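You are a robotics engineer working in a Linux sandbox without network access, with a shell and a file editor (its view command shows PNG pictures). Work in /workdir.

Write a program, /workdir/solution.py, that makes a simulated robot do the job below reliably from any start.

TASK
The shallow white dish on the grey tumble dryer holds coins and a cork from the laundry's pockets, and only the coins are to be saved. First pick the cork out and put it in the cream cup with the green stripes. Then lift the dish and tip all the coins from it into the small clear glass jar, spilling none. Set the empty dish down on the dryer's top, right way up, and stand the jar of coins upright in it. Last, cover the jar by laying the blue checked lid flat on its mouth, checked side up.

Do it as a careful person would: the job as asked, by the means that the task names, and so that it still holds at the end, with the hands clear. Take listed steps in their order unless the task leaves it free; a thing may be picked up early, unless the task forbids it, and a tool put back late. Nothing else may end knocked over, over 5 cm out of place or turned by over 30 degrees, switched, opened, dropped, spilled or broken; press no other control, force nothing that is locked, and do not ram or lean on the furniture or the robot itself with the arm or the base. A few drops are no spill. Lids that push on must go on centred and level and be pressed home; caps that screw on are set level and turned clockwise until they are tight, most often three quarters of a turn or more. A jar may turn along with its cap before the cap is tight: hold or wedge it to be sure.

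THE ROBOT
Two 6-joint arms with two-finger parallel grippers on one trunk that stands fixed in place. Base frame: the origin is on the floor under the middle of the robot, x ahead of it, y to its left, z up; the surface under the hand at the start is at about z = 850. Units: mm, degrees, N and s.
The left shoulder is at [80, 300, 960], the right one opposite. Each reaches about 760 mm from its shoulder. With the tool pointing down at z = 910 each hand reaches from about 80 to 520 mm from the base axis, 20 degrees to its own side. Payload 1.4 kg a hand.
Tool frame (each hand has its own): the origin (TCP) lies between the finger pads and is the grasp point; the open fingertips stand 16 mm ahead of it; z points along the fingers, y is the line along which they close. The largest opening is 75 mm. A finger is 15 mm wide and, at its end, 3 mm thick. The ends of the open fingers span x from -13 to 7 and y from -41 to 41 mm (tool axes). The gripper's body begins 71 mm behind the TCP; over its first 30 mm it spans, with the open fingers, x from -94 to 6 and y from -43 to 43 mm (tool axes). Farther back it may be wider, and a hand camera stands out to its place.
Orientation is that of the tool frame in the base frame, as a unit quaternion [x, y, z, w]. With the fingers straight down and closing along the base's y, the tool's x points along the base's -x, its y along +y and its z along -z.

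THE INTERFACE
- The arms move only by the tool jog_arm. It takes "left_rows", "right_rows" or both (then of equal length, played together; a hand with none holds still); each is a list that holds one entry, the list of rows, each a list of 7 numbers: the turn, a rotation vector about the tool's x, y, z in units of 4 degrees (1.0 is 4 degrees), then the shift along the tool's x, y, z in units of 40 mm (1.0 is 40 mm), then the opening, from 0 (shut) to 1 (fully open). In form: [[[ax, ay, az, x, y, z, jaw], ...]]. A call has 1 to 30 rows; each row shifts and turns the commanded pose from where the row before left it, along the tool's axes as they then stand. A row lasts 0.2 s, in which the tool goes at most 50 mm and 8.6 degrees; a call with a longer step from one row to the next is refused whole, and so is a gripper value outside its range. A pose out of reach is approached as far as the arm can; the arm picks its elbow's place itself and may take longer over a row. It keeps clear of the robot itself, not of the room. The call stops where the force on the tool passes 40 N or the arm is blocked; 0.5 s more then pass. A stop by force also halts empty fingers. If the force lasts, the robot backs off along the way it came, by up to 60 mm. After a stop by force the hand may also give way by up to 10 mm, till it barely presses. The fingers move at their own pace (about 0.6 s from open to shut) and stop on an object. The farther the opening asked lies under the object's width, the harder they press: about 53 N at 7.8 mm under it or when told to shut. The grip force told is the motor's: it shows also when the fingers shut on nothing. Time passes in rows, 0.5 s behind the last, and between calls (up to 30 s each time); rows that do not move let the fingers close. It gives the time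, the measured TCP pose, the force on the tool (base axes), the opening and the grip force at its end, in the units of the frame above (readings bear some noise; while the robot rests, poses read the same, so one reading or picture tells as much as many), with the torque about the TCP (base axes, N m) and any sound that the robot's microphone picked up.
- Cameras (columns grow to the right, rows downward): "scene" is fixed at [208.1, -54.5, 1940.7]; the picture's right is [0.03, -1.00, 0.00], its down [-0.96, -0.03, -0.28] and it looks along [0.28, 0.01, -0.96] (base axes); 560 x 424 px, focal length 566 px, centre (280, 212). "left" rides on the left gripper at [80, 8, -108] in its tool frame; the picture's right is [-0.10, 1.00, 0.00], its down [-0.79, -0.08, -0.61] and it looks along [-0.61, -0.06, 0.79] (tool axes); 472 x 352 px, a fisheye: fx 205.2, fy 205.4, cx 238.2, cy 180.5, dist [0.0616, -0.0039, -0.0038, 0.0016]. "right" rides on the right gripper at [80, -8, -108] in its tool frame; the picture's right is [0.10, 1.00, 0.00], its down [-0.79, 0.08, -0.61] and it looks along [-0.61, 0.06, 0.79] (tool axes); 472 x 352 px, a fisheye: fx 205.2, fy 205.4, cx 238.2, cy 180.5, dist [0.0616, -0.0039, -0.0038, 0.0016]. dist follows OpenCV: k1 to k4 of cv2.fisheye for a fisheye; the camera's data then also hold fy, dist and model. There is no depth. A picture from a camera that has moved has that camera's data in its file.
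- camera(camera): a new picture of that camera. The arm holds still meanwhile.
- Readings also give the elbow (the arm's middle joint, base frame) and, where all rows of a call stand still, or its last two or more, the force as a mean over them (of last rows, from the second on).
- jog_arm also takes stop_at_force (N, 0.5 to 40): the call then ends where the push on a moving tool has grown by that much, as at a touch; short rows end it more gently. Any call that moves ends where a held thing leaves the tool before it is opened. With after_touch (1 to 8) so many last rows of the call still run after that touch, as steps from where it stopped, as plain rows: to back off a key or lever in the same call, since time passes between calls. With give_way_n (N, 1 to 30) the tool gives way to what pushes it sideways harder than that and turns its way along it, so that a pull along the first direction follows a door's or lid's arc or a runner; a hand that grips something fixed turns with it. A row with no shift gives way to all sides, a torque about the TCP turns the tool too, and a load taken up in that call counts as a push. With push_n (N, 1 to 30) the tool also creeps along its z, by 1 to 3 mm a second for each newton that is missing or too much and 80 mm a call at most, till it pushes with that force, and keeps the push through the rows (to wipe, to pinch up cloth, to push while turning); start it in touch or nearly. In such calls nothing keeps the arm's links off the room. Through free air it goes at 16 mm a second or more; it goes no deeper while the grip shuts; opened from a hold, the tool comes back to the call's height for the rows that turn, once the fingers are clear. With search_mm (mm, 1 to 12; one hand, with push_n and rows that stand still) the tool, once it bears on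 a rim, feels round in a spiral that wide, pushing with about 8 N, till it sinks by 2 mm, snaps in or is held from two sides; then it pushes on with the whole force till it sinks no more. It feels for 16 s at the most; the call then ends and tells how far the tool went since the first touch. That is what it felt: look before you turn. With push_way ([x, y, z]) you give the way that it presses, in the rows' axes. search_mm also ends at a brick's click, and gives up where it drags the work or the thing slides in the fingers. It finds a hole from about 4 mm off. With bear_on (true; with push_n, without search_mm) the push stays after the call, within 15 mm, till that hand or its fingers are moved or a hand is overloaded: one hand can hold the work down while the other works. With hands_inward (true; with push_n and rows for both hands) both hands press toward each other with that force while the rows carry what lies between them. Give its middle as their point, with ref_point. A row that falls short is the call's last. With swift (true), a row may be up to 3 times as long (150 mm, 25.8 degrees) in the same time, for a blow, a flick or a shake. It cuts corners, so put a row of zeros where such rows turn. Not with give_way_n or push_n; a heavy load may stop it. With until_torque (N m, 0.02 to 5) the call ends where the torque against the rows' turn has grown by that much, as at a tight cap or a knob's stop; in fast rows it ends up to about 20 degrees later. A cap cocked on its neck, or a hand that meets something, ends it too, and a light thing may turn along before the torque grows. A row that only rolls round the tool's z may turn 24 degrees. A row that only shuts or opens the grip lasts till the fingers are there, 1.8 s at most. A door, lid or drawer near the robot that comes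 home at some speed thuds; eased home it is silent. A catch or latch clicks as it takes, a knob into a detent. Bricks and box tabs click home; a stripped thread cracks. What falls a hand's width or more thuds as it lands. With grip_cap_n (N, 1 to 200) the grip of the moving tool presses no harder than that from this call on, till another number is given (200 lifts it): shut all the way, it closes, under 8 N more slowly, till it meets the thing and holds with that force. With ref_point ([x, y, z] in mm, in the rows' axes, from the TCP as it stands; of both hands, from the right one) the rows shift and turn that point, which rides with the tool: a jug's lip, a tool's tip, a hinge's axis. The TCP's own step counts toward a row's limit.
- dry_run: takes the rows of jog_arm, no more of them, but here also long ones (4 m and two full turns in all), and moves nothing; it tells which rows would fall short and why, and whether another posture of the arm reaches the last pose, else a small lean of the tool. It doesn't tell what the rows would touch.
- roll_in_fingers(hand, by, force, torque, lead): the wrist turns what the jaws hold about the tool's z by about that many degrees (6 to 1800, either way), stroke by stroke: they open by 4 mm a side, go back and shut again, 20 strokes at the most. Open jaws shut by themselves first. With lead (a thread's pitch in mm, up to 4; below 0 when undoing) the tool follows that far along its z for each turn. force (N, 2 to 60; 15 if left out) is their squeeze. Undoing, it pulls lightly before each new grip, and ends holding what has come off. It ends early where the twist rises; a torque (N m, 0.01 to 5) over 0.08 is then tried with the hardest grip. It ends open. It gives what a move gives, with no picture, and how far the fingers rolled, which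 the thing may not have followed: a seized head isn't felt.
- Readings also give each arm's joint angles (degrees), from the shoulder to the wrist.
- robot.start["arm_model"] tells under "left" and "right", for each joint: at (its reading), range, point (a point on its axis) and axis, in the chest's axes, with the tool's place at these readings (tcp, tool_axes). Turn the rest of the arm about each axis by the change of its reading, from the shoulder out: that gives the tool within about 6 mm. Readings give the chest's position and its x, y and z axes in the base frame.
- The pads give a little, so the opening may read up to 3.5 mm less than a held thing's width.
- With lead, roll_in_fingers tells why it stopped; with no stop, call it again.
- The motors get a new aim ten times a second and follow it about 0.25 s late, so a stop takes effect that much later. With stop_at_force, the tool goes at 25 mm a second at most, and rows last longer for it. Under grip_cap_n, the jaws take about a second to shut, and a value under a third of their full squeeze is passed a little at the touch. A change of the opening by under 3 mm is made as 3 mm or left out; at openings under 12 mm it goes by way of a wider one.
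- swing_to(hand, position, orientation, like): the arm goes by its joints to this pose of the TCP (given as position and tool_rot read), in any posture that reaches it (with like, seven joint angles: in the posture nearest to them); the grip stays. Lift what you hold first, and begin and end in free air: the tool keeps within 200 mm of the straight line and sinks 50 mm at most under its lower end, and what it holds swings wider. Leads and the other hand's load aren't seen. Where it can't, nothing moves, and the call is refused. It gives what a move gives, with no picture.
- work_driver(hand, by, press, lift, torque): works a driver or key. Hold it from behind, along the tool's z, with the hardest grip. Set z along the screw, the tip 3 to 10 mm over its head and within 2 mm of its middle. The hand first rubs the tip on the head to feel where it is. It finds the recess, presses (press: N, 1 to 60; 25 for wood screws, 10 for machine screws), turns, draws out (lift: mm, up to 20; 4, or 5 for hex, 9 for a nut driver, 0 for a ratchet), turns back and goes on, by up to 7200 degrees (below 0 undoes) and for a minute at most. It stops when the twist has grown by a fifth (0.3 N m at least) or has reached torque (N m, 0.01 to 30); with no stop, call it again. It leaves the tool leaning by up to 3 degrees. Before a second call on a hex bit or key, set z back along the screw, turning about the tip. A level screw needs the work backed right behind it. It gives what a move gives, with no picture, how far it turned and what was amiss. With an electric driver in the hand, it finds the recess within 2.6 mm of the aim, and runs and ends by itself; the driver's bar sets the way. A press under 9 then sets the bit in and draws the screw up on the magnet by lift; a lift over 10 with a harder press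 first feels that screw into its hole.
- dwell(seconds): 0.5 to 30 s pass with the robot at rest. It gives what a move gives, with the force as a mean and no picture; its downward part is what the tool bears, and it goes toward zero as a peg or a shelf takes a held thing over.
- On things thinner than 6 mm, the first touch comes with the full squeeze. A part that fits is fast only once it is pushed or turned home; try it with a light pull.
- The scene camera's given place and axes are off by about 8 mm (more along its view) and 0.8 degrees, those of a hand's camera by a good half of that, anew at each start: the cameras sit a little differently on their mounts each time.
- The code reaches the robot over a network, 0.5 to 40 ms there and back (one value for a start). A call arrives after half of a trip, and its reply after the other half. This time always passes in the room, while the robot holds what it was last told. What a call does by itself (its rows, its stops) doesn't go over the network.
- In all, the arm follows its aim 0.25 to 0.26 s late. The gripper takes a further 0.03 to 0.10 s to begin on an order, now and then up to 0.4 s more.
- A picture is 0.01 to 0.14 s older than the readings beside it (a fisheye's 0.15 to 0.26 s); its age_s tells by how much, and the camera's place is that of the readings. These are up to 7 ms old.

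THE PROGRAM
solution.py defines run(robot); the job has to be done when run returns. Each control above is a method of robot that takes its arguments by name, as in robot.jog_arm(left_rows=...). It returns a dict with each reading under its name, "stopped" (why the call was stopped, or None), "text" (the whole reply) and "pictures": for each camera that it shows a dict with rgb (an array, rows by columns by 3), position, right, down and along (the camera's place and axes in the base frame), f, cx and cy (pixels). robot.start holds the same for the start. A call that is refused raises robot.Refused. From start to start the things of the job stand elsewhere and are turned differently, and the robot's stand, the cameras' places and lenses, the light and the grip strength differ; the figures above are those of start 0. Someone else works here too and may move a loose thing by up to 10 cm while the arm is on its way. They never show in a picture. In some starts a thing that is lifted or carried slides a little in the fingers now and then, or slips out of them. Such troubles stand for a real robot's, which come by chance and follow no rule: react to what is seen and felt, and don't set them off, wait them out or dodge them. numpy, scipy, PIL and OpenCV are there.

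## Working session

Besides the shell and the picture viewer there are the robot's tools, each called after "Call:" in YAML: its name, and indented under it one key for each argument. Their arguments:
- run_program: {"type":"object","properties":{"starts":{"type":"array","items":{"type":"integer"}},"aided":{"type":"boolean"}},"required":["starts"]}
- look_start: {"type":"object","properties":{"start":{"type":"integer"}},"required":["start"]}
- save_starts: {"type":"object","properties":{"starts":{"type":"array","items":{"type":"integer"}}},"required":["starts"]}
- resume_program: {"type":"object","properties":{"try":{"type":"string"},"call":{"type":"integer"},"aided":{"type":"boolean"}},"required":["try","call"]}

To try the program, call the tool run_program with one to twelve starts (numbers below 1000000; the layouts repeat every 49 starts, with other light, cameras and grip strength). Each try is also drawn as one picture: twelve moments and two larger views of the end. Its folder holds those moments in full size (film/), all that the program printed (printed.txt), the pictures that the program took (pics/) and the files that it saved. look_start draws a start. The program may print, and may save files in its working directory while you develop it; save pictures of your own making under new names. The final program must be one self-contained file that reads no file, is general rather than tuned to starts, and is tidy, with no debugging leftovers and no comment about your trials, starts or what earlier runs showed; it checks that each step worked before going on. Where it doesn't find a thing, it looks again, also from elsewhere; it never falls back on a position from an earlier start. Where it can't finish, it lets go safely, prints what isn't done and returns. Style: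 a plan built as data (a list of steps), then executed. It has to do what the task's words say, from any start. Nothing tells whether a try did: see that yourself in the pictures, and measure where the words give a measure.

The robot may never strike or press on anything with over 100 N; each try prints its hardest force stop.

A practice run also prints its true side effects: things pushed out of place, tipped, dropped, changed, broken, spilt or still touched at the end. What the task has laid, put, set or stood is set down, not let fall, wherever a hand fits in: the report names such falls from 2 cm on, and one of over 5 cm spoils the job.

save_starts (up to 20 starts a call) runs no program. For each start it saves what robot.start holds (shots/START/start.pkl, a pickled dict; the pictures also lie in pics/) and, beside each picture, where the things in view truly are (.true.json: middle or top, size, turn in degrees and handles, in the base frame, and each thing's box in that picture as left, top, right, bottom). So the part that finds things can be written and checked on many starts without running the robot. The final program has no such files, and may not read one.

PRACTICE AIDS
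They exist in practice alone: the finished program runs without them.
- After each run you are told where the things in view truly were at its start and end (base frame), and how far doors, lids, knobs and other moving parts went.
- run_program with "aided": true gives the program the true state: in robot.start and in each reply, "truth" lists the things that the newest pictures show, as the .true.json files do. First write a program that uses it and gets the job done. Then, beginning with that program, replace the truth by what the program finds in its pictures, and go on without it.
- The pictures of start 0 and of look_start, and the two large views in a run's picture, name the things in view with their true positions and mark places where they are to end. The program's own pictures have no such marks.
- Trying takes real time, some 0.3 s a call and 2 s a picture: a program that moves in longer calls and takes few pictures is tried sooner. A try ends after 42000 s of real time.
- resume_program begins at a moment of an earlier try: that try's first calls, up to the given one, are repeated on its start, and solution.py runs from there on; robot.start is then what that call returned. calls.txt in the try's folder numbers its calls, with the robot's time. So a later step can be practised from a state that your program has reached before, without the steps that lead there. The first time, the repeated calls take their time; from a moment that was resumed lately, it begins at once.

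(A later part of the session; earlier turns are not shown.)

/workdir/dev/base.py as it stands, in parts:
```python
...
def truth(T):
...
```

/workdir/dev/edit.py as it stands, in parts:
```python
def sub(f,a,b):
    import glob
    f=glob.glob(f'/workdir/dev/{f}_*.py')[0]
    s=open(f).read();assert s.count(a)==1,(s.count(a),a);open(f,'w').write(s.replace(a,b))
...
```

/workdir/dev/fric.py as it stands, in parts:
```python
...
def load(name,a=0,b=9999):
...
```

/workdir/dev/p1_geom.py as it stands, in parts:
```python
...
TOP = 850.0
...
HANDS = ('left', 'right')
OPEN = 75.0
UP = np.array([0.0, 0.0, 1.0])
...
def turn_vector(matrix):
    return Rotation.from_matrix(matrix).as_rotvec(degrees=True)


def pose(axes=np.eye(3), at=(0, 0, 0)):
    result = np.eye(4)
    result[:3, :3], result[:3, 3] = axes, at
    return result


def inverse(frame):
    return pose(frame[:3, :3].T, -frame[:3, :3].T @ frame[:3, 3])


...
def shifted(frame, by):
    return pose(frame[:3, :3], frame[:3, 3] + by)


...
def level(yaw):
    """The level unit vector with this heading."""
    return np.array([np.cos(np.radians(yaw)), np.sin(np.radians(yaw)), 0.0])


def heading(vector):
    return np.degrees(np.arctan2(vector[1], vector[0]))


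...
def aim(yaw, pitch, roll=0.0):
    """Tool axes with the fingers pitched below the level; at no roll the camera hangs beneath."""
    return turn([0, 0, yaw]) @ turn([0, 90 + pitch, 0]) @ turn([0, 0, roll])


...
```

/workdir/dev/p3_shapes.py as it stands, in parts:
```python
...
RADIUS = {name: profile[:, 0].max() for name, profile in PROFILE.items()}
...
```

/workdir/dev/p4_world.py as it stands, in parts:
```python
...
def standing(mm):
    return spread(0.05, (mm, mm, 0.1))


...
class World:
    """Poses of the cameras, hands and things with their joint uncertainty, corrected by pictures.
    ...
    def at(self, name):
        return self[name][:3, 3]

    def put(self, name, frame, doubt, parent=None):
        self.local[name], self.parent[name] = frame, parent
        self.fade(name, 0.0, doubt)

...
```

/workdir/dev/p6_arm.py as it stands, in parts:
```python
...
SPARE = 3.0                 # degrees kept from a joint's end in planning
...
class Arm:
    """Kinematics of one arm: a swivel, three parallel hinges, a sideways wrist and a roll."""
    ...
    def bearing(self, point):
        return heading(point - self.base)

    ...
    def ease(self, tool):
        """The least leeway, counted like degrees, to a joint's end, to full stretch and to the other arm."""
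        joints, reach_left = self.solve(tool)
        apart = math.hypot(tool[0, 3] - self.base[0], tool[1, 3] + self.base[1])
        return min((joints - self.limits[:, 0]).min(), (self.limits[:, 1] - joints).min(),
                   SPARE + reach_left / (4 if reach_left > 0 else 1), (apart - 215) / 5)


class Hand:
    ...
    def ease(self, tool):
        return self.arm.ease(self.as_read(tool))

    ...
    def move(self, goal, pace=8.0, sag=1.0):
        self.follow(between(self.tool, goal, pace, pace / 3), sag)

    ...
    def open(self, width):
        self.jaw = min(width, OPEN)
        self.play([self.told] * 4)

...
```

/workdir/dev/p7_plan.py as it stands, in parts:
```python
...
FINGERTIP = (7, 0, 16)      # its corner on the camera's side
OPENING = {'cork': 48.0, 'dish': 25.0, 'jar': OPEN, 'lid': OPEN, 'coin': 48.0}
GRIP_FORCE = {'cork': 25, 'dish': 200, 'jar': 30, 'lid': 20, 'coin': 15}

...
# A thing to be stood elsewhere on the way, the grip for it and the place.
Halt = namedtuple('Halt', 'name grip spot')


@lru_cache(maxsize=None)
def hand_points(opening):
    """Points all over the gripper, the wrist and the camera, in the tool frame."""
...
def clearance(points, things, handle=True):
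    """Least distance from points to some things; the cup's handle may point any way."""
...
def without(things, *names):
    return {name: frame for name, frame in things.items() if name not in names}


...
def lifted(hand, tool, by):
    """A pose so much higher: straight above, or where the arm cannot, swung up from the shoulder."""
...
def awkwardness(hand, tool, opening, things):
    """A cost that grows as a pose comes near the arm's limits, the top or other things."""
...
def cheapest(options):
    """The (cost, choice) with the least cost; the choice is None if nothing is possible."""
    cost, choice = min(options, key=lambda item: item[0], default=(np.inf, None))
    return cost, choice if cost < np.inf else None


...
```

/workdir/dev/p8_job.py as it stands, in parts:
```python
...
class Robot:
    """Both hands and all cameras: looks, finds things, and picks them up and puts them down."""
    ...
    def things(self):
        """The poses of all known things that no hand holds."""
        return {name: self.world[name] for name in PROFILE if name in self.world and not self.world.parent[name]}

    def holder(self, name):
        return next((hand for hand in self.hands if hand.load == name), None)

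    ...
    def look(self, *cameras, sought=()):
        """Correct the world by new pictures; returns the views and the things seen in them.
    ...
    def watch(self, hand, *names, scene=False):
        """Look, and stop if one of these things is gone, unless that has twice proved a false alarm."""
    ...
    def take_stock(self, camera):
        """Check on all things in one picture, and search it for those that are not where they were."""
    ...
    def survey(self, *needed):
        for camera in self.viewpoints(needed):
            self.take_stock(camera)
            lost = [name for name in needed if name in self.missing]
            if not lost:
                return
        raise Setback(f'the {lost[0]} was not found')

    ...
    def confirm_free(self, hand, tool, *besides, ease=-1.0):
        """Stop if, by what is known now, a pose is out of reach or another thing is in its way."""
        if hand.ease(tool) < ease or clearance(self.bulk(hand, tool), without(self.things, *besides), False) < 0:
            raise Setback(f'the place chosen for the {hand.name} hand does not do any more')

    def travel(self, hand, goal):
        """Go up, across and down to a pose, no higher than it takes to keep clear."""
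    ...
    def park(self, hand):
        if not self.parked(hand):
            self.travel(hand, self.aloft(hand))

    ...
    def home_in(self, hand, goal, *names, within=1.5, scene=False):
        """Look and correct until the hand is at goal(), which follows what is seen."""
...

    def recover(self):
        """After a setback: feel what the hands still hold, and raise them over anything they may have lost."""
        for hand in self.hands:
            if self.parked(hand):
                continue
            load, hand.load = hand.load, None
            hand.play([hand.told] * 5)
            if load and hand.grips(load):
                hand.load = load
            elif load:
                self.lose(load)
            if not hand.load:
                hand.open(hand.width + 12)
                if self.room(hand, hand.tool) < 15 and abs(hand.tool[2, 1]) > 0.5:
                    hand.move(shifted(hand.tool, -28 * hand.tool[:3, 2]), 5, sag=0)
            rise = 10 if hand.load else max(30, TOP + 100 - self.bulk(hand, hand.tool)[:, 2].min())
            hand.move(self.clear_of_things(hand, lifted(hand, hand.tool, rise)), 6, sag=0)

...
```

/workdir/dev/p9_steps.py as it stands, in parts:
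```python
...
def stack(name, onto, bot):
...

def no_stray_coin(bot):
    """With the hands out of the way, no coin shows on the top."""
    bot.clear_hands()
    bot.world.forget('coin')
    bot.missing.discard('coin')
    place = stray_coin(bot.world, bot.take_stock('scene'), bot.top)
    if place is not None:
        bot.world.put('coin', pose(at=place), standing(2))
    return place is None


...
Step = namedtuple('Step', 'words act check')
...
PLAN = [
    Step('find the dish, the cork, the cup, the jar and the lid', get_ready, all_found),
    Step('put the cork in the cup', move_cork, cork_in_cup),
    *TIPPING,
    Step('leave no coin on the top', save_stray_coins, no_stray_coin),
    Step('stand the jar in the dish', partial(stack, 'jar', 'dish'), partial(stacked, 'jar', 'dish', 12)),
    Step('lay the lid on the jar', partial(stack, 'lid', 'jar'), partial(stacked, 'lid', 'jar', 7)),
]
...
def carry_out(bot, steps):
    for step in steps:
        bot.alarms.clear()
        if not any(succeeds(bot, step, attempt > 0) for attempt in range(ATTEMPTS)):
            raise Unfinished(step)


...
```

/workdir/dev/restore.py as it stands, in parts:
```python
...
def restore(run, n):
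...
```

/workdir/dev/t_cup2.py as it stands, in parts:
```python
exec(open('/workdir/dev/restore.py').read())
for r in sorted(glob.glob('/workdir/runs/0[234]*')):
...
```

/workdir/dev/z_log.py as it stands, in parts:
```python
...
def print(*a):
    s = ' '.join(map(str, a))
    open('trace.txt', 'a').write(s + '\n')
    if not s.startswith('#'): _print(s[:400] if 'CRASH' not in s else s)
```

```bash
cd /workdir && cat dev/p3_shapes.py | head -90; cat dev/z_log.py
```

```text
# ---------------------------------------------------------------- shapes

# Each thing is a solid of revolution: (radius, height) from its foot to its top.
PROFILE = {
    'dish': np.array([(36.0, 0.0), (54.5, 22.8)]),
    'cup': np.array([(24.0, 0.0), (37.0, 15.0), (44.0, 35.0), (46.9, 56.2)]),
    'lid': np.array([(32.9, 0.0), (33.2, 7.0), (32.5, 9.0)]),
    'cork': np.array([(11.4, 0.5), (11.1, 37.8)]),
    'jar': np.array([(24.8, 1.5), (26.8, 5.0), (26.7, 54.0), (23.9, 67.4)]),
    'coin': np.array([(12.0, 0.0), (12.0, 2.0)]),
}
RADIUS = {name: profile[:, 0].max() for name, profile in PROFILE.items()}
HEIGHT = {name: profile[-1, 1] for name, profile in PROFILE.items()}
FLOOR = 8.0                 # of the dish, above its foot
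COIN_AREA = 441.0
# How high one thing's foot is over another's when it rests in or on it.
RESTS = {('cork', 'dish'): FLOOR, ('coin', 'dish'): FLOOR, ('jar', 'dish'): FLOOR,
         ('cork', 'cup'): 5.0, ('lid', 'jar'): 68.0}
DISH_SKIN = np.array([(33.3, 0.0), (54.4, 22.5), (53.1, 24.0)])
CUP_STRIPE = np.array([(44.3, 42.4), (45.5, 50.8)])

# Points on an edge, its direction there, the way to its inner side, and that side's tint.
Edges = namedtuple('Edges', 'points along inward tint')


def join(*parts):
    return Edges(*(np.concatenate(field) for field in zip(*parts)))


def pick(edges, keep):
    return Edges(*(field[keep] for field in edges))


def ring(radius, z, tint, count=48, inward=None):
    points, outward = circle(radius, z, count), circle(1, 0, count)
    inward = -outward if inward is None else np.tile(inward, (count, 1))
    return Edges(points, np.cross(UP, outward), inward, np.full(count, tint))


def outline(profile, eye, tint, count=56):
    """The silhouette of a solid of revolution seen from a point in its own frame."""
    points = np.vstack([circle(radius, z) for radius, z in profile])
    middle = points.mean(0)
    sight = unit(middle - eye)
    across = np.linalg.svd(sight[None])[2][1:]
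    flat = (points - eye) @ across.T / np.maximum((points - eye) @ sight, 1.0)[:, None]
    loop = cv2.convexHull(np.float32(flat * 1000), returnPoints=False)[:, 0]
    loop = np.r_[loop, loop[0]]
    run = np.r_[0, np.cumsum(np.linalg.norm(np.diff(flat[loop], axis=0), axis=1))]
    marks = (np.arange(count) + 0.5) * run[-1] / count
    found = np.stack([np.interp(marks, run, axis) for axis in points[loop].T], 1)
    along = unit(np.diff(points[loop], axis=0))[np.searchsorted(run, marks) - 1]
    return Edges(found, along, unit(middle - found), np.full(count, tint))


def finger_edges(opening):
    """The outlines of both fingers as their own hand's camera sees them, in the tool frame."""
    back = np.array([(7, 1.8, 14), (7, 4.3, 2), (7, 6.2, -10), (7, 9.6, -20), (7, 14.8, -32), (7, 19.7, -44)])
    pad = np.array([(-8, 0.1, 13), (-28, 1.1, -8), (-48, 2.9, -28)])
    parts = []
    for side, (corners, way, count) in itertools.product((-1, 1), ((back, -1, 4), (pad, 1, 7))):
        corners = (corners + (0, opening / 2, 0)) * (1, side, 1)
        for a, b in zip(corners, corners[1:]):
            share = (np.arange(count)[:, None] + 0.5) / count
            parts.append(Edges(a + share * (b - a), np.tile(unit(b - a), (count, 1)),
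                               np.tile([0.0, side * way, 0.0], (count, 1)), np.full(count, 'dark')))
    return join(*parts)


def thing_edges(name, eye, held):
    """The edges by which a thing is known, as seen from a point in its own frame."""
    if name == 'dish':
        return outline(DISH_SKIN, eye, 'either', 64) if held else ring(*PROFILE[name][-1], 'light', 64)
    if name == 'cup':
        stripe = join(ring(*CUP_STRIPE[0], 'green', inward=UP), ring(*CUP_STRIPE[1], 'green', inward=-UP))
        facing = np.sum(unit(stripe.points * (1, 1, 0) - 6 * UP) * unit(eye - stripe.points), axis=1)
        return join(ring(*PROFILE[name][-1], 'light'), pick(stripe, facing > 0.3))
    if name == 'coin':
        return ring(*PROFILE[name][-1], 'metal', 40)
    if name == 'jar':
        return outline(PROFILE[name], eye, 'glass', 72)
    return outline(PROFILE[name], eye, 'blue' if name == 'lid' else 'brown')


def traceable(name, eye, held):
    """Whether those edges can be relied on: not metal or glass between the fingers, nor a rim seen edge on."""
    if held:
        return name not in ('coin', 'jar')


# ---- development logging
import pickle as _pk, sys as _sys, traceback as _tb
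_LOG = []
_S = {'n': 0, 'truth': None, 't': 0, 'pics': []}
_NAMES = {'trinket dish': 'dish', 'yoghurt jar': 'jar', 'spare jam lid': 'lid', 'cork': 'cork', 'rinsed cider cup': 'cup'}
def _where():
    return '>'.join(f.name for f in _tb.extract_stack() if f.filename == _where.__code__.co_filename and f.name[0] not in '_<' and f.name not in ('run', 'watch', 'play', 'follow', 'execute', 'call', 'carry_out'))
class _Proxy:
    def __init__(s, r): s._r = r; s.start = r.start; s.Refused = r.Refused
    def __getattr__(s, k):
        def call(**kw):
            _S['n'] += 1
            r = getattr(s._r, k)(**kw)
            _S['truth'] = r.get('truth')
            if k == 'camera': _S['pics'].append(r['pictures'][kw['camera']])
            else:
                _S['t'] = r.get('time_s'); h = 'left' if 'left_rows' in kw else 'right'
                extra = [l for l in r['text'].split('\n') if not l.startswith(('left_', 'right_', 'chest', 'time', 'stops so far')) and 'joints allow' not in l]
                _LOG.append(dict(kind='jog', n=_S['n'], where=_where(), hand=h, rows=kw.get(h + '_rows'), reply={a: b for a, b in r.items() if a != 'text'}))
                if extra: print(('#' if extra[0].startswith('heard') and len(extra) == 1 and 'tip_coins>' in _where() and 'take' not in _where() else '') + f"  !! #{_S['n']} {_where()}", extra)
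            return r
        return call
_look = Robot.look
def _look2(self, *cams, **kw):
    _S['pics'] = []
    before = self.world.copy(); last_seen = [h.last_seen for h in self.hands]
    views, seen = _look(self, *cams, **kw)
    w = self.world
    _LOG.append(dict(kind='look', n=_S['n'], where=_where(), cams=cams, pics=list(_S['pics']), truth=_S['truth'], before=before.__dict__, after=w.copy().__dict__,
                     read=[h.read for h in self.hands], last_seen=last_seen, loads=[h.load for h in self.hands], top=self.top, extra=dict(wanted=list(self.wanted), missing=set(self.missing)), ways=[h.ways for h in self.hands], seen=[(views.index(s.view), s.name, w.support(s)) for s in seen]))
    o = f"#{_S['n']} {_S['t']}s {_where()} " + ' '.join(f"{s.view.frame[0]}:{s.name}{w.support(s):.2f}" for s in seen)
    for h in self.hands:
        if h.name in cams: o += f" | dp {(h.tool[:3,3]-h.read[:3,3]).round(1)} dr {turn_vector(h.read[:3,:3].T@h.tool[:3,:3]).round(1)} w {h.width}"
    for t in _S['truth'] or []:
        n = _NAMES.get(t['name'])
        if n in w and n != 'cup': o += f" {n}{np.int32(np.round(apply(w[n], (0, 0, HEIGHT[n] / 2)) - t['centre']))}" + (f"t{lean(w[n]):.0f}/{t['tilt']}" if w.parent[n] else '')
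    print(o)
    return views, seen
Robot.look = _look2
_init = Setback.__init__
def _init2(self, *a):
    _init(self, *a); print(f"  !! setback #{_S['n']} {_where()}:", a)
Setback.__init__ = _init2
_run = run
def run(robot):
    robot = _Proxy(robot)
    try: _run(robot)
    except Exception: print('!! CRASH', _tb.format_exc()[-700:])
    finally:
        _pk.dump((dict(robot.start), _LOG), open('log.pkl', 'wb'))
_lines = []
_print = print
def print(*a):
    s = ' '.join(map(str, a))
    open('trace.txt', 'a').write(s + '\n')
    if not s.startswith('#'): _print(s[:400] if 'CRASH' not in s else s)
```

```bash
cd /workdir && cat > dev/t_lanes.py <<'E'
exec(open('/workdir/dev/base.py').read())
import os
out=[]
cache='/tmp/lanes.pkl'
D=pickle.load(open(cache,'rb')) if os.path.exists(cache) else {}
for f in sorted(glob.glob('/workdir/runs/*/log.pkl')):
    r=f.split('/')[-2]
    if r in D: continue
    start,L=pickle.load(open(f,'rb'))
    seq=[]
    for e in L:
        if e['kind']=='look' and e.get('truth') and ('tip_coins' in e['where'] or 'coins_in_jar' in e['where']) and 'pick_up' not in e['where']:
            w=e['after']
            if 'dish' in w['local'] and w['parent']['dish'] and 'jar' in w['local']:
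                W=World();W.__dict__.update(w)
                seq.append(dict(n=e['n'],dish=W['dish'],jar=W.at('jar'),truth=[{k:t.get(k) for k in('name','centre','tilt')} for t in e['truth']]))
    D[r]=seq
pickle.dump(D,open(cache,'wb'))
print(len(D))
E
time python3 dev/t_lanes.py
```

```text
Traceback (most recent call last):
  File "/workdir/dev/t_lanes.py", line 9, in <module>
    start,L=pickle.load(open(f,'rb'))
    ^^^^^^^
ValueError: too many values to unpack (expected 2)

real	0m1.592s
user	0m0.890s
sys	0m0.241s
```

```bash
cd /workdir && python3 - <<'E'
s=open('dev/t_lanes.py').read()
s=s.replace("    start,L=pickle.load(open(f,'rb'))\n","    X=pickle.load(open(f,'rb'))\n    if not isinstance(X,tuple): D[r]=[];continue\n    start,L=X\n")
s=s.replace("e['kind']=='look'","e.get('kind')=='look' and 'after' in e")
open('dev/t_lanes.py','w').write(s)
E
time python3 dev/t_lanes.py
cat > dev/t_lanes2.py <<'E'
exec(open('/workdir/dev/base.py').read())
D=pickle.load(open('/tmp/lanes.pkl','rb'))
rows=[]
for r,seq in D.items():
    def st(e):
        j=[t for t in e['truth'] if t['name']=='yoghurt jar']; d=[t for t in e['truth'] if t['name']=='trinket dish']
        if not j or not d: return None
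        j=np.array(j[0]['centre']); c=[(np.array(t['centre']),t['tilt']) for t in e['truth'] if t['name']=='coin']
        return j,np.array(d[0]['centre']),[x for x in c if x[0][2]>915],[x for x in c if x[0][2]<854],d[0]['tilt'],[x for x in c if 854<=x[0][2]<=900]
    for a,b in zip(seq,seq[1:]):
        A,B=st(a),st(b)
        if not A or not B or A[4]<30 or B[4]<A[4]: continue
        left=len(A[2])-len(B[2]); sp=len(B[3])-len(A[3])
        if left>0 and (len(B[5])>len(A[5]) or sp>0):
            h=heading(a['dish'][:3,2]); f,l=level(h),level(h+90)
            # which left: those without a near partner in dish frame
            la=[(inverse(pose(a['dish'][:3,:3],A[1]))@np.r_[c,1])[:3] for c,_ in A[2]]
            lb=[(inverse(pose(b['dish'][:3,:3],B[1]))@np.r_[c,1])[:3] for c,_ in B[2]]
            idx=list(range(len(la)))
            for q in lb:
                k=min(idx,key=lambda i:np.linalg.norm(la[i]-q)); idx.remove(k)
            for i in idx:
                c=A[2][i][0]-A[0]
                rows.append((r,a['n'],A[4],B[4],c@f,c@l,(A[1]-A[0])@l,sp,left))
rows.sort(key=lambda x:-abs(x[5]))
print(len(rows),'spills',sum(x[7]>0 for x in rows))
for k,x in enumerate(rows):
    if k<32 or x[7]>0: print(k,x[0],x[1],'tilt',x[2],x[3],'along %.0f lane %.0f dishlane %.0f'%x[4:7],'SPILL' if x[7]>0 else '',x[8])
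print(np.histogram([abs(x[5]) for x in rows],range(0,26,2))[0])
print(np.histogram([x[3] for x in rows],range(40,150,10))[0])
E
python3 dev/t_lanes2.py
```

```text
124
272 spills 12
0 020_start17 100 tilt 38 44 along -43 lane -23 dishlane -9  1
1 034_start109 97 tilt 38 44 along -36 lane -22 dishlane -9  1
2 021_start19 90 tilt 36 43 along -44 lane -22 dishlane -9  1
3 038_start117 90 tilt 37 43 along -41 lane -22 dishlane -7  1
4 038_start115 95 tilt 39 44 along -40 lane -22 dishlane -8  1
5 045_start30 122 tilt 38 44 along -41 lane -20 dishlane -6  1
6 028_start65 132 tilt 38 44 along -43 lane -20 dishlane -7  1
7 016_start5 79 tilt 39 45 along -42 lane -20 dishlane -6  1
8 016_start2 87 tilt 39 44 along -40 lane -19 dishlane -7  1
9 038_start120 93 tilt 39 45 along -39 lane -19 dishlane -7  1
10 020_start15 93 tilt 37 44 along -41 lane -19 dishlane -7  1
11 016_start3 68 tilt 38 45 along -41 lane -18 dishlane -6  1
12 021_start25 138 tilt 38 44 along -39 lane -18 dishlane -6  1
13 029_start69 150 tilt 38 45 along -40 lane -18 dishlane -7  1
14 028_start64 120 tilt 37 44 along -42 lane -18 dishlane -3  1
15 042_start212 96 tilt 39 44 along -43 lane -18 dishlane -5  1
16 021_start22 91 tilt 37 43 along -36 lane -18 dishlane -6  1
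17 021_start24 102 tilt 37 44 along -39 lane -17 dishlane -2  2
18 033_start102 95 tilt 43 52 along -44 lane -17 dishlane -1  1
19 022_start54 125 tilt 58 65 along -34 lane -16 dishlane -2  1
20 022_start28 97 tilt 38 43 along -36 lane -16 dishlane -3  1
21 021_start21 93 tilt 35 43 along -33 lane -16 dishlane -3  1
22 028_start67 129 tilt 58 65 along -36 lane -16 dishlane -2  1
23 042_start122 94 tilt 37 44 along -35 lane -16 dishlane -1  1
24 022_start54 135 tilt 73 82 along -32 lane -16 dishlane -3  1
25 021_start23 210 tilt 115 121 along -11 lane -15 dishlane -2  1
26 029_start71 172 tilt 65 73 along -33 lane -15 dishlane -5  1
27 034_start111 118 tilt 74 82 along -31 lane -15 dishlane -2  1
28 018_start8 80 tilt 37 43 along -37 lane -15 dishlane -3  1
29 021_start21 113 tilt 74 83 along -30 lane -15 dishlane -1  1
30 021_start19 112 tilt 74 83 along -32 lane -15 dishlane -2  1
31 038_start119 103 tilt 66 74 along -36 lane -14 dishlane 0  1
39 031_start101 117 tilt 51 58 along -84 lane -14 dishlane -1 SPILL 1
43 032_start77 99 tilt 44 52 along -114 lane -14 dishlane -1 SPILL 1
47 031_start74 119 tilt 74 82 along -77 lane -13 dishlane -2 SPILL 1
59 031_start101 125 tilt 66 73 along -80 lane -12 dishlane 1 SPILL 1
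75 031_start74 111 tilt 59 66 along -80 lane -11 dishlane -1 SPILL 1
82 032_start74 110 tilt 52 59 along -114 lane -11 dishlane -1 SPILL 1
83 031_start77 94 tilt 36 44 along -82 lane -11 dishlane -1 SPILL 1
108 032_start77 133 tilt 98 105 along -95 lane 9 dishlane 6 SPILL 1
162 032_start74 134 tilt 93 99 along -95 lane -5 dishlane -1 SPILL 1
171 031_start77 150 tilt 127 131 along -54 lane 4 dishlane 2 SPILL 1
173 032_start74 138 tilt 99 105 along -96 lane 4 dishlane -2 SPILL 1
215 031_start74 155 tilt 127 131 along -51 lane -3 dishlane -2 SPILL 1
[41 45 40 21 25 39 21 17  9  7  5  2]
[38 25 16 10 40 61 23 28 13 18]
real	0m19.238s
user	0m7.919s
sys	0m4.218s
```

```bash
cd /workdir && ls shots | tr '\n' ' '; cat > dev/t_reach.py <<'E'
exec(open('/workdir/dev/base.py').read())
rows=[]
for d in sorted(glob.glob('/workdir/shots/*'),key=lambda s:int(s.split('/')[-1])):
    s=int(d.split('/')[-1]); T=[]
    for f in glob.glob(d+'/pics/*.true.json'):
        x=json.load(open(f)); T+= x if isinstance(x,list) else x.get('things',x.get('truth'))
    t=truth(T); st=pickle.load(open(d+'/start.pkl','rb'))
    arms=[Arm(st['arm_model'][h],st['chest position']) for h in HANDS]
    R={n:round(min(np.linalg.norm((p-a.base)[:2]) for a in arms)) for n,p in t.items()}
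    rows.append((s,R,t))
for n in ('lid','jar','dish','cup'):
    print(n,[(s,R.get(n)) for s,R,t in sorted(rows,key=lambda r:-r[1].get(n,0))[:12]])
print(arms[0].base)
E
python3 dev/t_reach.py
```

```text
0 1 10 100 101 102 103 104 105 106 107 108 109 11 110 111 112 113 114 115 116 117 118 119 12 120 121 122 123 124 125 126 127 13 14 15 16 17 18 19 2 20 21 22 23 24 25 26 27 28 29 3 4 49 5 50 51 52 53 54 55 56 57 58 59 6 60 61 62 63 64 65 66 67 68 69 7 70 71 72 73 74 75 76 77 78 8 9 98 99 lid [(16, 703), (65, 703), (114, 703), (28, 668), (77, 668), (126, 668), (1, 661), (50, 661), (99, 661), (2, 655), (51, 655), (100, 655)]
jar [(2, 641), (51, 641), (100, 641), (5, 610), (54, 610), (103, 610), (9, 608), (58, 608), (107, 608), (16, 599), (65, 599), (114, 599)]
dish [(2, 683), (51, 683), (100, 683), (121, 674), (23, 673), (72, 673), (5, 644), (54, 644), (103, 644), (1, 633), (50, 633), (99, 633)]
cup [(26, 778), (75, 778), (124, 778), (29, 774), (78, 774), (127, 774), (2, 773), (51, 773), (100, 773), (1, 772), (9, 772), (50, 772)]
[ 59.9 300.    0. ]
```

```bash
cd /workdir && cat dev/p1_geom.py | sed -n 1,200p | grep -n -A8 "def aim\|def between\|def gap" ; grep -n -A22 "def gripper_blocks" dev/p*.py; cat dev/z_resume.py; cat build.sh; cat dev/edit.py
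```

```text
66:def aim(yaw, pitch, roll=0.0):
67-    """Tool axes with the fingers pitched below the level; at no roll the camera hangs beneath."""
68-    return turn([0, 0, yaw]) @ turn([0, 90 + pitch, 0]) @ turn([0, 0, roll])
69-
70-
71:def gap(a, b):
72-    """Distance and angle between two poses."""
73-    cosine = (np.sum(a[:3, :3] * b[:3, :3]) - 1) / 2
74-    return np.linalg.norm(a[:3, 3] - b[:3, 3]), np.degrees(np.arccos(np.clip(cosine, -1, 1)))
75-
76-
77:def between(a, b, mm, degrees):
78-    """Evenly spaced poses after a up to b, no step longer than told."""
79-    distance, angle = gap(a, b)
80-    count = int(max(1, np.ceil(distance / mm), np.ceil(angle / degrees)))
81-    spin, shift = turn_vector(a[:3, :3].T @ b[:3, :3]), b[:3, 3] - a[:3, 3]
82-    return [pose(a[:3, :3] @ turn(spin * k / count), a[:3, 3] + shift * k / count)
83-            for k in range(1, count + 1)]
84-
85-
dev/p3_shapes.py:106:def gripper_blocks(opening):
dev/p3_shapes.py-107-    """Convex blocks that enclose the gripper, as corner points in the tool frame."""
dev/p3_shapes.py-108-    sections = [(17, -7, 2.5), (-12, -32, 7), (-42, -66, 20), (-72, -100, 26)]
dev/p3_shapes.py-109-    blocks = [np.array(list(itertools.product((-96, 6), (-46, 46), (-58, -100))), float),
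dev/p3_shapes.py-110-              np.vstack([circle(32, z, 10) + (-44, 0, 0) for z in (-100, -135)])]
dev/p3_shapes.py-111-    for side, pair in itertools.product((-1, 1), zip(sections, sections[1:])):
dev/p3_shapes.py-112-        blocks.append(np.array([(x, side * (opening / 2 + y), z)
dev/p3_shapes.py-113-                                for z, far, thick in pair for x in (far, 7) for y in (0, thick)]))
dev/p3_shapes.py-114-    return blocks


_FROM, _AT, _STEP = '038_start114', 219, 6
def _resumed(robot):
    start, log = _pk.load(open(f'/workdir/runs/{_FROM}/log.pkl', 'rb'))
    robot.start = start; _S['n'] = _AT
    bot = Robot(robot)
    e = [e for e in log if e['kind'] == 'look' and e['n'] <= _AT][-1]
    w = World(); w.__dict__.update(e['after']); bot.world.adopt(w)
    bot.top = e['top']; bot.missing = set(e['extra']['missing']); bot.wanted = e['extra']['wanted']; bot.handled = {'cork', 'dish', 'jar'}
    for h, r, l, ways in zip(bot.hands, e['read'], e['loads'], e['ways']):
        h.read = h.last_seen = r; h.load = l; h.ways = ways
        for j in log:
            if j['kind'] == 'jog' and j['n'] <= _AT and j['hand'] == h.name:
                for row in j['rows'][0]:
                    h.told = h.told @ pose(turn(np.array(row[:3]) * 4), np.array(row[3:6]) * 40); h.jaw = row[6] * OPEN
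                if j['reply']['stopped']: h.told = h.reading(j['reply'])
        if l:
            first = [x for x in log if x['kind'] == 'look' and l in x['loads']][0]
            h.first_hold = first['before']['local'][l]
    carry_out(bot, PLAN[_STEP:])
    print('All steps are done.')
_run = _resumed
#!/bin/bash
cd /workdir; cat dev/p[0-9]_*.py > solution.py
if [ "$1" != final ]; then cat dev/z_log.py $1 >> solution.py; fi
python3 dev/lint.py
def sub(f,a,b):
    import glob
    f=glob.glob(f'/workdir/dev/{f}_*.py')[0]
    s=open(f).read();assert s.count(a)==1,(s.count(a),a);open(f,'w').write(s.replace(a,b))
def between_sub(f,a,z,b):
    import glob
    f=glob.glob(f'/workdir/dev/{f}_*.py')[0]
    s=open(f).read();i=s.index(a);j=s.index(z,i+1) if z else len(s);open(f,'w').write(s[:i]+b+s[j:])
```

```bash
cd /workdir && cat > dev/t_hook.py <<'E'
exec(open('/workdir/dev/base.py').read())
st=pickle.load(open('/workdir/shots/0/start.pkl','rb'))
arm=Arm(st['arm_model']['left'],st['chest position'])
print(arm.limits.tolist(),arm.wrist,arm.neck,arm.upper,arm.fore,arm.shoulder_out,arm.shoulder_z)
res=[]
for op in (0,20,40,75):
  for roll in (0,20,30,45,60,70,80,90,100):
    for pitch in range(8,50):
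        ax=aim(-20,pitch,roll); tip=np.array([7,-(op/2+2.5),16.])
        P=hand_points(op); z=(P-tip)@ax[2]+5
        if z[P[:,2]<-20].min()<2: continue
        R=max(r for r in range(600,820) if arm.ease(pose(ax,arm.base+r*level(-20)+(TOP+5)*UP-ax@tip))>=SPARE)
        res.append((op,roll,pitch,R));break
for op in (0,20,40,75): print(op,[r[1:] for r in res if r[0]==op])
E
python3 dev/t_hook.py
```

```text
[[-148.0, 173.0], [-88.0, 118.0], [2.0, 175.0], [-88.0, 88.0], [2.0, 178.0], [-118.0, 118.0]] [-4.40198520e+01 -2.11408103e-02 -1.66273920e+02] 74.06260964810926 263.99162865515257 252.22380934400306 20.000249998437525 959.8
0 [(0, 35, 707), (20, 35, 708), (30, 33, 717), (45, 30, 732), (60, 25, 751), (70, 27, 749), (80, 28, 751), (90, 29, 753), (100, 38, 734)]
20 [(0, 35, 706), (20, 34, 709), (30, 32, 718), (45, 27, 737), (60, 21, 757), (70, 21, 760), (80, 22, 760), (90, 23, 762), (100, 33, 742)]
40 [(0, 35, 706), (20, 33, 711), (30, 30, 722), (45, 25, 740), (60, 17, 764), (70, 15, 769), (80, 16, 769), (90, 16, 771), (100, 27, 752)]
75 [(0, 35, 705), (20, 31, 714), (30, 27, 727), (45, 20, 750), (60, 12, 770), (70, 13, 769), (80, 14, 768), (90, 14, 770), (100, 25, 748)]
```

```bash
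cd /workdir && python3 - <<'E'
exec(open('dev/edit.py').read())
sub('p7','''GRIP_FORCE = {''','''LID_REACH = 685.0           # from an arm's base; further off, the fingers may not get round the lid's middle
GRIP_FORCE = {''')
sub('p7','''Halt = namedtuple('Halt', 'name grip spot')
''','''Halt = namedtuple('Halt', 'name grip spot')
# A hand, the pose of its tool against the lid's side, counted from the lid's foot, and how far it pushes.
Push = namedtuple('Push', 'hand tool length')
''')
open('dev/p7_plan.py','a').write('''

def remoteness(hands, place):
    return min(np.linalg.norm((place - hand.arm.base)[:2]) for hand in hands)


def plan_push(hands, top, things):
    """The cost and choice of the best way to slide the lid nearer to either arm.

    An open hand that lies on its side reaches furthest; the straight edge of its lower finger pushes.
    """
    foot, others, options = things['lid'][:3, 3], without(things, 'lid'), []
    for hand, side, swerve, past, length in itertools.product(
            hands, (1, -1), range(-10, 50, 10), (22, 16, 10), (40, 60, 80, 110)):
        yaw = hand.arm.bearing(foot) + side * swerve
        axes, way = aim(yaw, 20, 90 * side), level(yaw + 90 * side)
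        tip = np.subtract(FINGERTIP, (0, side * (OPEN / 2 + 2.5), 0))
        tool, end = pose(axes, past * level(yaw) - RADIUS['lid'] * way - axes @ tip), foot + length * way
        if (remoteness(hands, end) < remoteness(hands, foot) - 10
                and np.all(top[0] + 60 < end[:2]) and np.all(end[:2] < top[1] - 60)
                and clearance(np.linspace(foot, end, 6) + 9 * UP, others) > RADIUS['lid'] + 15):
            worst = max(awkwardness(hand, shifted(tool, place), OPEN, others)
                        for place in np.linspace(foot - 15 * way, end, 4))
            beyond = max(0, remoteness(hands, end) + 20 - LID_REACH)
            options.append((worst + beyond + length / 8 - past, Push(hand, tool, length)))
    return cheapest(options)
''')
sub('p8','''    def recover(self):''','''    def slide_lid(self, push):
        hand = push.hand

        def goal(along, up):
            return lifted(hand, shifted(push.tool, self.world.at('lid') + along * push.tool[:3, 0]), up)

        self.park(next(other for other in self.hands if other is not hand))
        hand.jaw = OPEN
        self.travel(hand, goal(-15, 50))
        self.watch(hand, 'lid')
        self.take_stock('scene')
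        self.confirm_free(hand, goal(-15, 0), 'lid', ease=SPARE - 4)
        self.home_in(hand, lambda: goal(-15, 20), 'lid', within=2.0)
        self.home_in(hand, lambda: goal(-12, 1), 'lid', within=2.0)
        hand.move(lifted(hand, hand.tool, -4), 3)
        hand.move(shifted(hand.tool, (12 + push.length) * push.tool[:3, 0]), 4)
        self.world.put('lid', shifted(self.world['lid'], push.length * push.tool[:3, 0]), standing(8))
        hand.move(shifted(hand.tool, -10 * push.tool[:3, 0]), 4)
        hand.move(lifted(hand, hand.tool, 55), 8, sag=0)
        self.look(hand.name)

    def recover(self):''')
sub('p9','''def no_stray_coin(bot):''','''def fetch_lid(bot):
    """While the lid lies too far off for a sure grip, slide it nearer."""
    for _ in range(3):
        bot.survey('lid')
        if bot.holder('lid') or remoteness(bot.hands, bot.world.at('lid')) < LID_REACH:
            return
        push = plan_push(bot.hands, bot.top, bot.things)[1]
        if push is None:
            return
        bot.slide_lid(push)


def cover_jar(bot):
    fetch_lid(bot)
    stack('lid', 'jar', bot)


def no_stray_coin(bot):''')
sub('p9',"partial(stack, 'lid', 'jar'), partial","cover_jar, partial")
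E
cat > dev/z_push.py <<'E'


def _pushing(robot):
    bot = Robot(robot)
    carry_out(bot, PLAN[:1])
    global plan_push
    _pp = plan_push
    def plan_push(*a):
        c, p = _pp(*a); print('push', c, p and (p.hand.name, heading(p.tool[:3, 0]).__round__(), p.length), bot.world.at('lid').round()); return c, p
    carry_out(bot, [Step('fetch', fetch_lid, lambda bot: True)])
    print('lid now', bot.world.at('lid').round(), remoteness(bot.hands, bot.world.at('lid')))
_run = _pushing
E
./build.sh dev/z_push.py; grep -n "TOP_DEPTH" dev/p*.py | head -3; grep -n -A22 "def find_top" dev/p5_search.py
```

```text
dev/p1_geom.py:12:TOP_DEPTH = 550.0
dev/p5_search.py:179:    widths = top[front:front + int(0.6 * TOP_DEPTH / cell)].sum(0)
dev/p5_search.py:181:    return np.array([(front, right), (min(back, front + TOP_DEPTH / cell), left)]) * cell + origin
163:def find_top(world, view):
164-    """Corners of the plain grey surface that the known things stand on."""
165-    cell, origin = 4.0, np.array([200.0, -800.0])
166-    grid = np.moveaxis(np.mgrid[:200, :400], 0, -1) * cell + origin
167-    pixels = view.project(apply(inverse(world[view.frame]), np.dstack([grid, np.full(grid.shape[:2], TOP)])))
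168-    rgb = cv2.GaussianBlur(sample(view.rgb, pixels), (0, 0), 0.8)
169-    light = np.log(rgb.mean(2) + 0.05)
170-    plain = (ndimage.morphological_gradient(light, 3) < 0.08) & (rgb.min(2) > 0.75 * rgb.max(2))
171-    plain = ndimage.binary_opening(plain & (sample(view.clear, pixels) > 0.5), iterations=2)
172-    labels = ndimage.label(plain)[0]
173-    near = np.any([np.linalg.norm(grid - world.at(name)[:2], axis=2) < RADIUS[name] + 50
174-                   for name in PROFILE if name in world], axis=0)
175-    if not (near & plain).any():
176-        return np.array([grid[near].min(0), grid[near].max(0)])
177-    top = labels == np.bincount(labels[near & plain]).argmax()
178-    front, back = np.flatnonzero(top.sum(1) > 0.25 * top.sum(1).max())[[0, -1]]
179-    widths = top[front:front + int(0.6 * TOP_DEPTH / cell)].sum(0)
180-    right, left = np.flatnonzero(widths > 0.3 * widths.max())[[0, -1]]
181-    return np.array([(front, right), (min(back, front + TOP_DEPTH / cell), left)]) * cell + origin
```

Call:
run_program:
  starts: [37,86,16]
  aided: true

```text
start 37: the program ran to its end; ended at 75 s after 73 calls; force stops 0; side effects: none; picture: runs/048_start37/film.png
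truly, at the start (base frame, mm): cork middle [658.0, -252.0, 878.0], turned -90.0 degrees; rinsed cider cup middle [813.0, -176.0, 879.0], turned 91.0 degrees; trinket dish middle [646.0, -270.0, 862.0], turned -90.0 degrees; yoghurt jar middle [582.0, -94.0, 884.0], turned 159.0 degrees; coin middle [640.0, -284.0, 863.0], turned -170.0 degrees; coin middle [662.0, -286.0, 861.0], turned -51.0 degrees; tumble dryer top top [585.0, -100.0, 850.0], turned -90.0 degrees; spare jam lid middle [728.0, 31.0, 855.0], turned -62.0 degrees; tumble dryer water tank middle [368.0, 88.0, 768.0], slid to 0.0 (shut 0.0, open 200.0); tumble dryer program dial middle [286.0, -95.0, 776.0], turned to 0.0 degrees (shut 0.0, open 315.0); washing machine program dial middle [296.0, 555.0, 776.0], turned to 0.0 degrees (shut 0.0, open 315.0); guest towel middle [570.0, 550.0, 861.0], its own corners [[354.0, 676.0, 853.0], [355.0, 668.0, 859.0], [352.0, 663.0, 864.0], [370.0, 670.0, 870.0]], 26% lying open; washing machine soap drawer middle [387.0, 736.0, 770.0], slid to 0.0 (shut 0.0, open 200.0)
truly, at the end (base frame, mm): cork middle [658.0, -252.0, 878.0], turned -90.0 degrees; rinsed cider cup middle [813.0, -176.0, 879.0], turned 91.0 degrees; trinket dish middle [646.0, -270.0, 862.0], turned -90.0 degrees; yoghurt jar middle [582.0, -94.0, 884.0], turned 159.0 degrees; coin middle [640.0, -284.0, 863.0], turned -170.0 degrees; coin middle [662.0, -286.0, 861.0], turned -51.0 degrees; tumble dryer top top [585.0, -100.0, 850.0], turned -90.0 degrees; spare jam lid middle [685.0, -58.0, 855.0], turned -62.0 degrees; tumble dryer start button middle [294.0, -355.0, 760.0], slid to -0.0 (shut 0.0, open 2.0); tumble dryer water tank middle [368.0, 88.0, 768.0], slid to 0.0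 (shut 0.0, open 200.0)
truly, parts that move: tumble dryer water tank slides from 0 (shut) to 200 (open) mm: 0 at the start, 0 to 0 on the way, 0 at the end; tumble dryer program dial turns from 0 (shut) to 315 (open) degrees: 0 at the start, 0 to 0 on the way, 0 at the end; washing machine program dial turns from 0 (shut) to 315 (open) degrees: 0 at the start, 0 to 0 on the way, 0 at the end; washing machine soap drawer slides from 0 (shut) to 200 (open) mm: 0 at the start, 0 to 0 on the way, 0 at the end; washing machine start button slides from 0 (shut) to 2 (open) mm: -0 at the start, -0 to -0 on the way, -0 at the end; washing machine power button slides from 0 (shut) to 2 (open) mm: -0 at the start, -0 to -0 on the way, -0 at the end; tumble dryer power button slides from 0 (shut) to 2 (open) mm: -0 at the start, -0 to -0 on the way, -0 at the end; tumble dryer start button slides from 0 (shut) to 2 (open) mm: -0 at the start, -0 to -0 on the way, -0 at the end
push 50.59353315527126 ('left', -112, 80) [736.  23. 850.]
push 17.58093535030922 ('left', -118, 40) [708. -39. 850.]
lid now [692. -65. 850.] 673.8110032517544

start 86: the program ran to its end; ended at 62 s after 54 calls; force stops 0; side effects: none; picture: runs/048_start86/film.png
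truly, at the start (base frame, mm): cork middle [658.0, -252.0, 878.0], turned -90.0 degrees; rinsed cider cup middle [813.0, -176.0, 879.0], turned 91.0 degrees; trinket dish middle [646.0, -270.0, 862.0], turned -90.0 degrees; yoghurt jar middle [582.0, -94.0, 884.0], turned 159.0 degrees; coin middle [640.0, -284.0, 863.0], turned -170.0 degrees; coin middle [662.0, -286.0, 861.0], turned -51.0 degrees; tumble dryer top top [585.0, -100.0, 850.0], turned -90.0 degrees; spare jam lid middle [728.0, 31.0, 855.0], turned -62.0 degrees; tumble dryer power button middle [294.0, -250.0, 760.0], slid to -0.0 (shut 0.0, open 2.0); tumble dryer start button middle [294.0, -355.0, 760.0], slid to -0.0 (shut 0.0, open 2.0); tumble dryer water tank middle [368.0, 88.0, 768.0], slid to 0.0 (shut 0.0, open 200.0); tumble dryer program dial middle [286.0, -95.0, 776.0], turned to 0.0 degrees (shut 0.0, open 315.0); washing machine program dial middle [296.0, 555.0, 776.0], turned to 0.0 degrees (shut 0.0, open 315.0); guest towel middle [570.0, 550.0, 861.0], its own corners [[354.0, 676.0, 853.0], [355.0, 668.0, 859.0], [352.0, 663.0, 864.0], [370.0, 670.0, 870.0]], 26% lying open
truly, at the end (base frame, mm): cork middle [658.0, -252.0, 878.0], turned -90.0 degrees; rinsed cider cup middle [813.0, -176.0, 879.0], turned 91.0 degrees; trinket dish middle [646.0, -270.0, 862.0], turned -90.0 degrees; yoghurt jar middle [582.0, -94.0, 884.0], turned 159.0 degrees; coin middle [640.0, -284.0, 863.0], turned -170.0 degrees; coin middle [662.0, -286.0, 861.0], turned -51.0 degrees; tumble dryer top top [585.0, -100.0, 850.0], turned -90.0 degrees; spare jam lid middle [690.0, -32.0, 855.0], turned -66.0 degrees; tumble dryer start button middle [294.0, -355.0, 760.0], slid to -0.0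 (shut 0.0, open 2.0); tumble dryer water tank middle [368.0, 88.0, 768.0], slid to 0.0 (shut 0.0, open 200.0); clothes peg middle [718.0, -162.0, 1330.0], turned -86.0 degrees; clothes peg middle [752.0, -162.0, 1330.0], turned -83.0 degrees; stain powder tub middle [780.0, 0.0, 1388.0], turned -90.0 degrees
truly, parts that move: tumble dryer power button slides from 0 (shut) to 2 (open) mm: -0 at the start, -0 to -0 on the way, -0 at the end; tumble dryer start button slides from 0 (shut) to 2 (open) mm: -0 at the start, -0 to -0 on the way, -0 at the end; tumble dryer water tank slides from 0 (shut) to 200 (open) mm: 0 at the start, 0 to 0 on the way, 0 at the end; tumble dryer program dial turns from 0 (shut) to 315 (open) degrees: 0 at the start, 0 to 0 on the way, 0 at the end; washing machine program dial turns from 0 (shut) to 315 (open) degrees: 0 at the start, 0 to 0 on the way, 0 at the end; washing machine start button slides from 0 (shut) to 2 (open) mm: -0 at the start, -0 to -0 on the way, -0 at the end; washing machine power button slides from 0 (shut) to 2 (open) mm: -0 at the start, -0 to -0 on the way, -0 at the end; washing machine soap drawer slides from 0 (shut) to 200 (open) mm: 0 at the start, 0 to 0 on the way, 0 at the end
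push 25.828866244674153 ('left', -123, 80) [712.  25. 850.]
lid now [676. -38. 850.] 669.7401017104289

start 16: the program ran to its end; ended at 20 s after 16 calls; force stops 0; side effects: none; picture: runs/048_start16/film.png
truly, at the start (base frame, mm): cork middle [662.0, -152.0, 878.0], turned -90.0 degrees; rinsed cider cup middle [731.0, -14.0, 879.0], turned -3.0 degrees; trinket dish middle [650.0, -170.0, 862.0], turned -90.0 degrees; yoghurt jar middle [585.0, 12.0, 884.0], turned 73.0 degrees; coin middle [644.0, -184.0, 863.0], turned -170.0 degrees; coin middle [666.0, -186.0, 861.0], turned -51.0 degrees; tumble dryer top top [585.0, 0.0, 850.0], turned -90.0 degrees; spare jam lid middle [747.0, 149.0, 855.0], turned 81.0 degrees; tumble dryer water tank middle [368.0, 188.0, 768.0], slid to 0.0 (shut 0.0, open 200.0); tumble dryer program dial middle [286.0, 5.0, 776.0], turned to 0.0 degrees (shut 0.0, open 315.0); washing machine program dial middle [296.0, 655.0, 776.0], turned to 0.0 degrees (shut 0.0, open 315.0); guest towel middle [570.0, 650.0, 861.0], its own corners [[354.0, 776.0, 853.0], [355.0, 768.0, 859.0], [352.0, 763.0, 864.0], [370.0, 770.0, 870.0]], 26% lying open
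truly, at the end (base frame, mm): cork middle [662.0, -152.0, 878.0], turned -90.0 degrees; rinsed cider cup middle [731.0, -14.0, 879.0], turned -3.0 degrees; trinket dish middle [650.0, -170.0, 862.0], turned -90.0 degrees; yoghurt jar middle [585.0, 12.0, 884.0], turned 73.0 degrees; coin middle [644.0, -184.0, 863.0], turned -170.0 degrees; coin middle [666.0, -186.0, 861.0], turned -51.0 degrees; tumble dryer top top [585.0, 0.0, 850.0], turned -90.0 degrees; spare jam lid middle [747.0, 149.0, 855.0], turned 81.0 degrees; washing machine power button middle [304.0, 500.0, 760.0], slid to -0.0 (shut 0.0, open 2.0); washing machine start button middle [304.0, 395.0, 760.0], slid to -0.0 (shut 0.0, open 2.0); washing machine program dial middle [296.0, 655.0, 776.0], turned to 0.0 degrees (shut 0.0, open 315.0); guest towel middle [570.0, 650.0, 861.0], its own corners [[354.0, 776.0, 853.0], [355.0, 768.0, 859.0], [352.0, 763.0, 864.0], [370.0, 770.0, 870.0]], 26% lying open; tumble dryer water tank middle [368.0, 188.0, 768.0], slid to 0.0 (shut 0.0, open 200.0)
truly, parts that move: tumble dryer water tank slides from 0 (shut) to 200 (open) mm: 0 at the start, 0 to 0 on the way, 0 at the end; tumble dryer program dial turns from 0 (shut) to 315 (open) degrees: 0 at the start, 0 to 0 on the way, 0 at the end; washing machine program dial turns from 0 (shut) to 315 (open) degrees: 0 at the start, 0 to 0 on the way, 0 at the end; washing machine start button slides from 0 (shut) to 2 (open) mm: -0 at the start, -0 to -0 on the way, -0 at the end; washing machine power button slides from 0 (shut) to 2 (open) mm: -0 at the start, -0 to -0 on the way, -0 at the end; tumble dryer start button slides from 0 (shut) to 2 (open) mm: -0 at the start, -0 to -0 on the way, -0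 at the end; tumble dryer power button slides from 0 (shut) to 2 (open) mm: -0 at the start, -0 to -0 on the way, -0 at the end
push inf None [742. 127. 850.]
lid now [742. 127. 850.] 703.5356703456633
```

```bash
cd /workdir && cat dev/restore.py; cat > /tmp/t.py <<'E'
exec(open('/workdir/dev/restore.py').read())
bot,log,e=restore('048_start16',16)
print(bot.top,{n:f[:3,3].round() for n,f in bot.things.items()})
foot=bot.world.at('lid');others=without(bot.things,'lid');hand=bot.hands[0]
print(hand.tool[:3,3]-hand.read[:3,3],turn_vector(hand.tool[:3,:3]@hand.read[:3,:3].T))
for side in (1,-1):
  for swerve in (0,10,20,30):
    for past in (22,10):
        yaw = hand.arm.bearing(foot) + side * swerve
        axes, way = aim(yaw, 20, 90 * side), level(yaw + 90 * side)
        tip = np.subtract(FINGERTIP, (0, side * (OPEN / 2 + 2.5), 0))
        tool = pose(axes, past * level(yaw) - RADIUS['lid'] * way - axes @ tip)
        print(side,swerve,past,[round(hand.ease(shifted(tool,foot+k*way)),1) for k in (-15,0,40)],[round(remoteness(bot.hands,foot+k*way)) for k in (40,80,110)],[round(clearance((foot+k*way+9*UP)[None],others)) for k in (40,80,110)])
E
python3 /tmp/t.py
```

```text
exec(open('/workdir/dev/base.py').read())
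class Fake:
    class Refused(Exception): pass
def restore(run, n):
    start, log = pickle.load(open(f'/workdir/runs/{run}/log.pkl','rb'))
    f = Fake(); f.start = start
    bot = Robot(f)
    e = [e for e in log if e['kind']=='look' and e['n']<=n][-1]
    w = World(); w.__dict__.update(e['after']); bot.world.adopt(w)
    bot.top = e['top']; bot.missing=set(e['extra']['missing']); bot.wanted=e['extra']['wanted']
    for h, r, l in zip(bot.hands, e['read'], e['loads']): h.read = h.told = h.last_seen = r; h.load = l
    return bot, log, e
[[ 304. -312.]
 [ 854.  268.]] {'dish': array([ 641., -190.,  850.]), 'cup': array([711., -34., 850.]), 'lid': array([742., 127., 850.]), 'cork': array([ 654., -172.,  858.]), 'jar': array([579.,  -7., 850.])}
[-5.68434189e-14  1.13686838e-13 -1.13686838e-13] [-2.23596764e-15  3.03110631e-15 -7.62048348e-17]
1 0 22 [np.float64(9.5), np.float64(10.1), np.float64(11.2)] [705, 708, 712] [146, 186, 216]
1 0 10 [np.float64(12.4), np.float64(13.0), np.float64(14.2)] [705, 708, 712] [146, 186, 216]
1 10 22 [np.float64(3.6), np.float64(4.9), np.float64(8.2)] [698, 694, 693] [146, 186, 216]
1 10 10 [np.float64(6.3), np.float64(7.7), np.float64(11.0)] [698, 694, 693] [146, 186, 216]
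1 20 22 [np.float64(-22.0), np.float64(-13.8), np.float64(3.9)] [691, 680, 674] [145, 184, 214]
1 20 10 [np.float64(-12.0), np.float64(-3.7), np.float64(6.5)] [691, 680, 674] [145, 184, 214]
1 30 22 [np.float64(-52.1), np.float64(-41.6), np.float64(-14.7)] [684, 667, 655] [143, 181, 209]
1 30 10 [np.float64(-43.6), np.float64(-33.0), np.float64(-5.7)] [684, 667, 655] [143, 181, 209]
-1 0 22 [np.float64(9.5), np.float64(10.1), np.float64(11.2)] [705, 708, 712] [66, 27, -3]
-1 0 10 [np.float64(12.4), np.float64(13.0), np.float64(14.2)] [705, 708, 712] [66, 27, -3]
-1 10 22 [np.float64(3.6), np.float64(4.9), np.float64(8.2)] [698, 694, 693] [68, 31, 5]
-1 10 10 [np.float64(6.3), np.float64(7.7), np.float64(11.0)] [698, 694, 693] [68, 31, 5]
-1 20 22 [np.float64(-22.0), np.float64(-13.8), np.float64(3.9)] [691, 680, 674] [71, 39, 19]
-1 20 10 [np.float64(-12.1), np.float64(-3.8), np.float64(6.5)] [691, 680, 674] [71, 39, 19]
-1 30 22 [np.float64(-52.1), np.float64(-41.6), np.float64(-14.7)] [684, 667, 655] [75, 49, 37]
-1 30 10 [np.float64(-43.7), np.float64(-33.0), np.float64(-5.7)] [684, 667, 655] [75, 49, 37]
```

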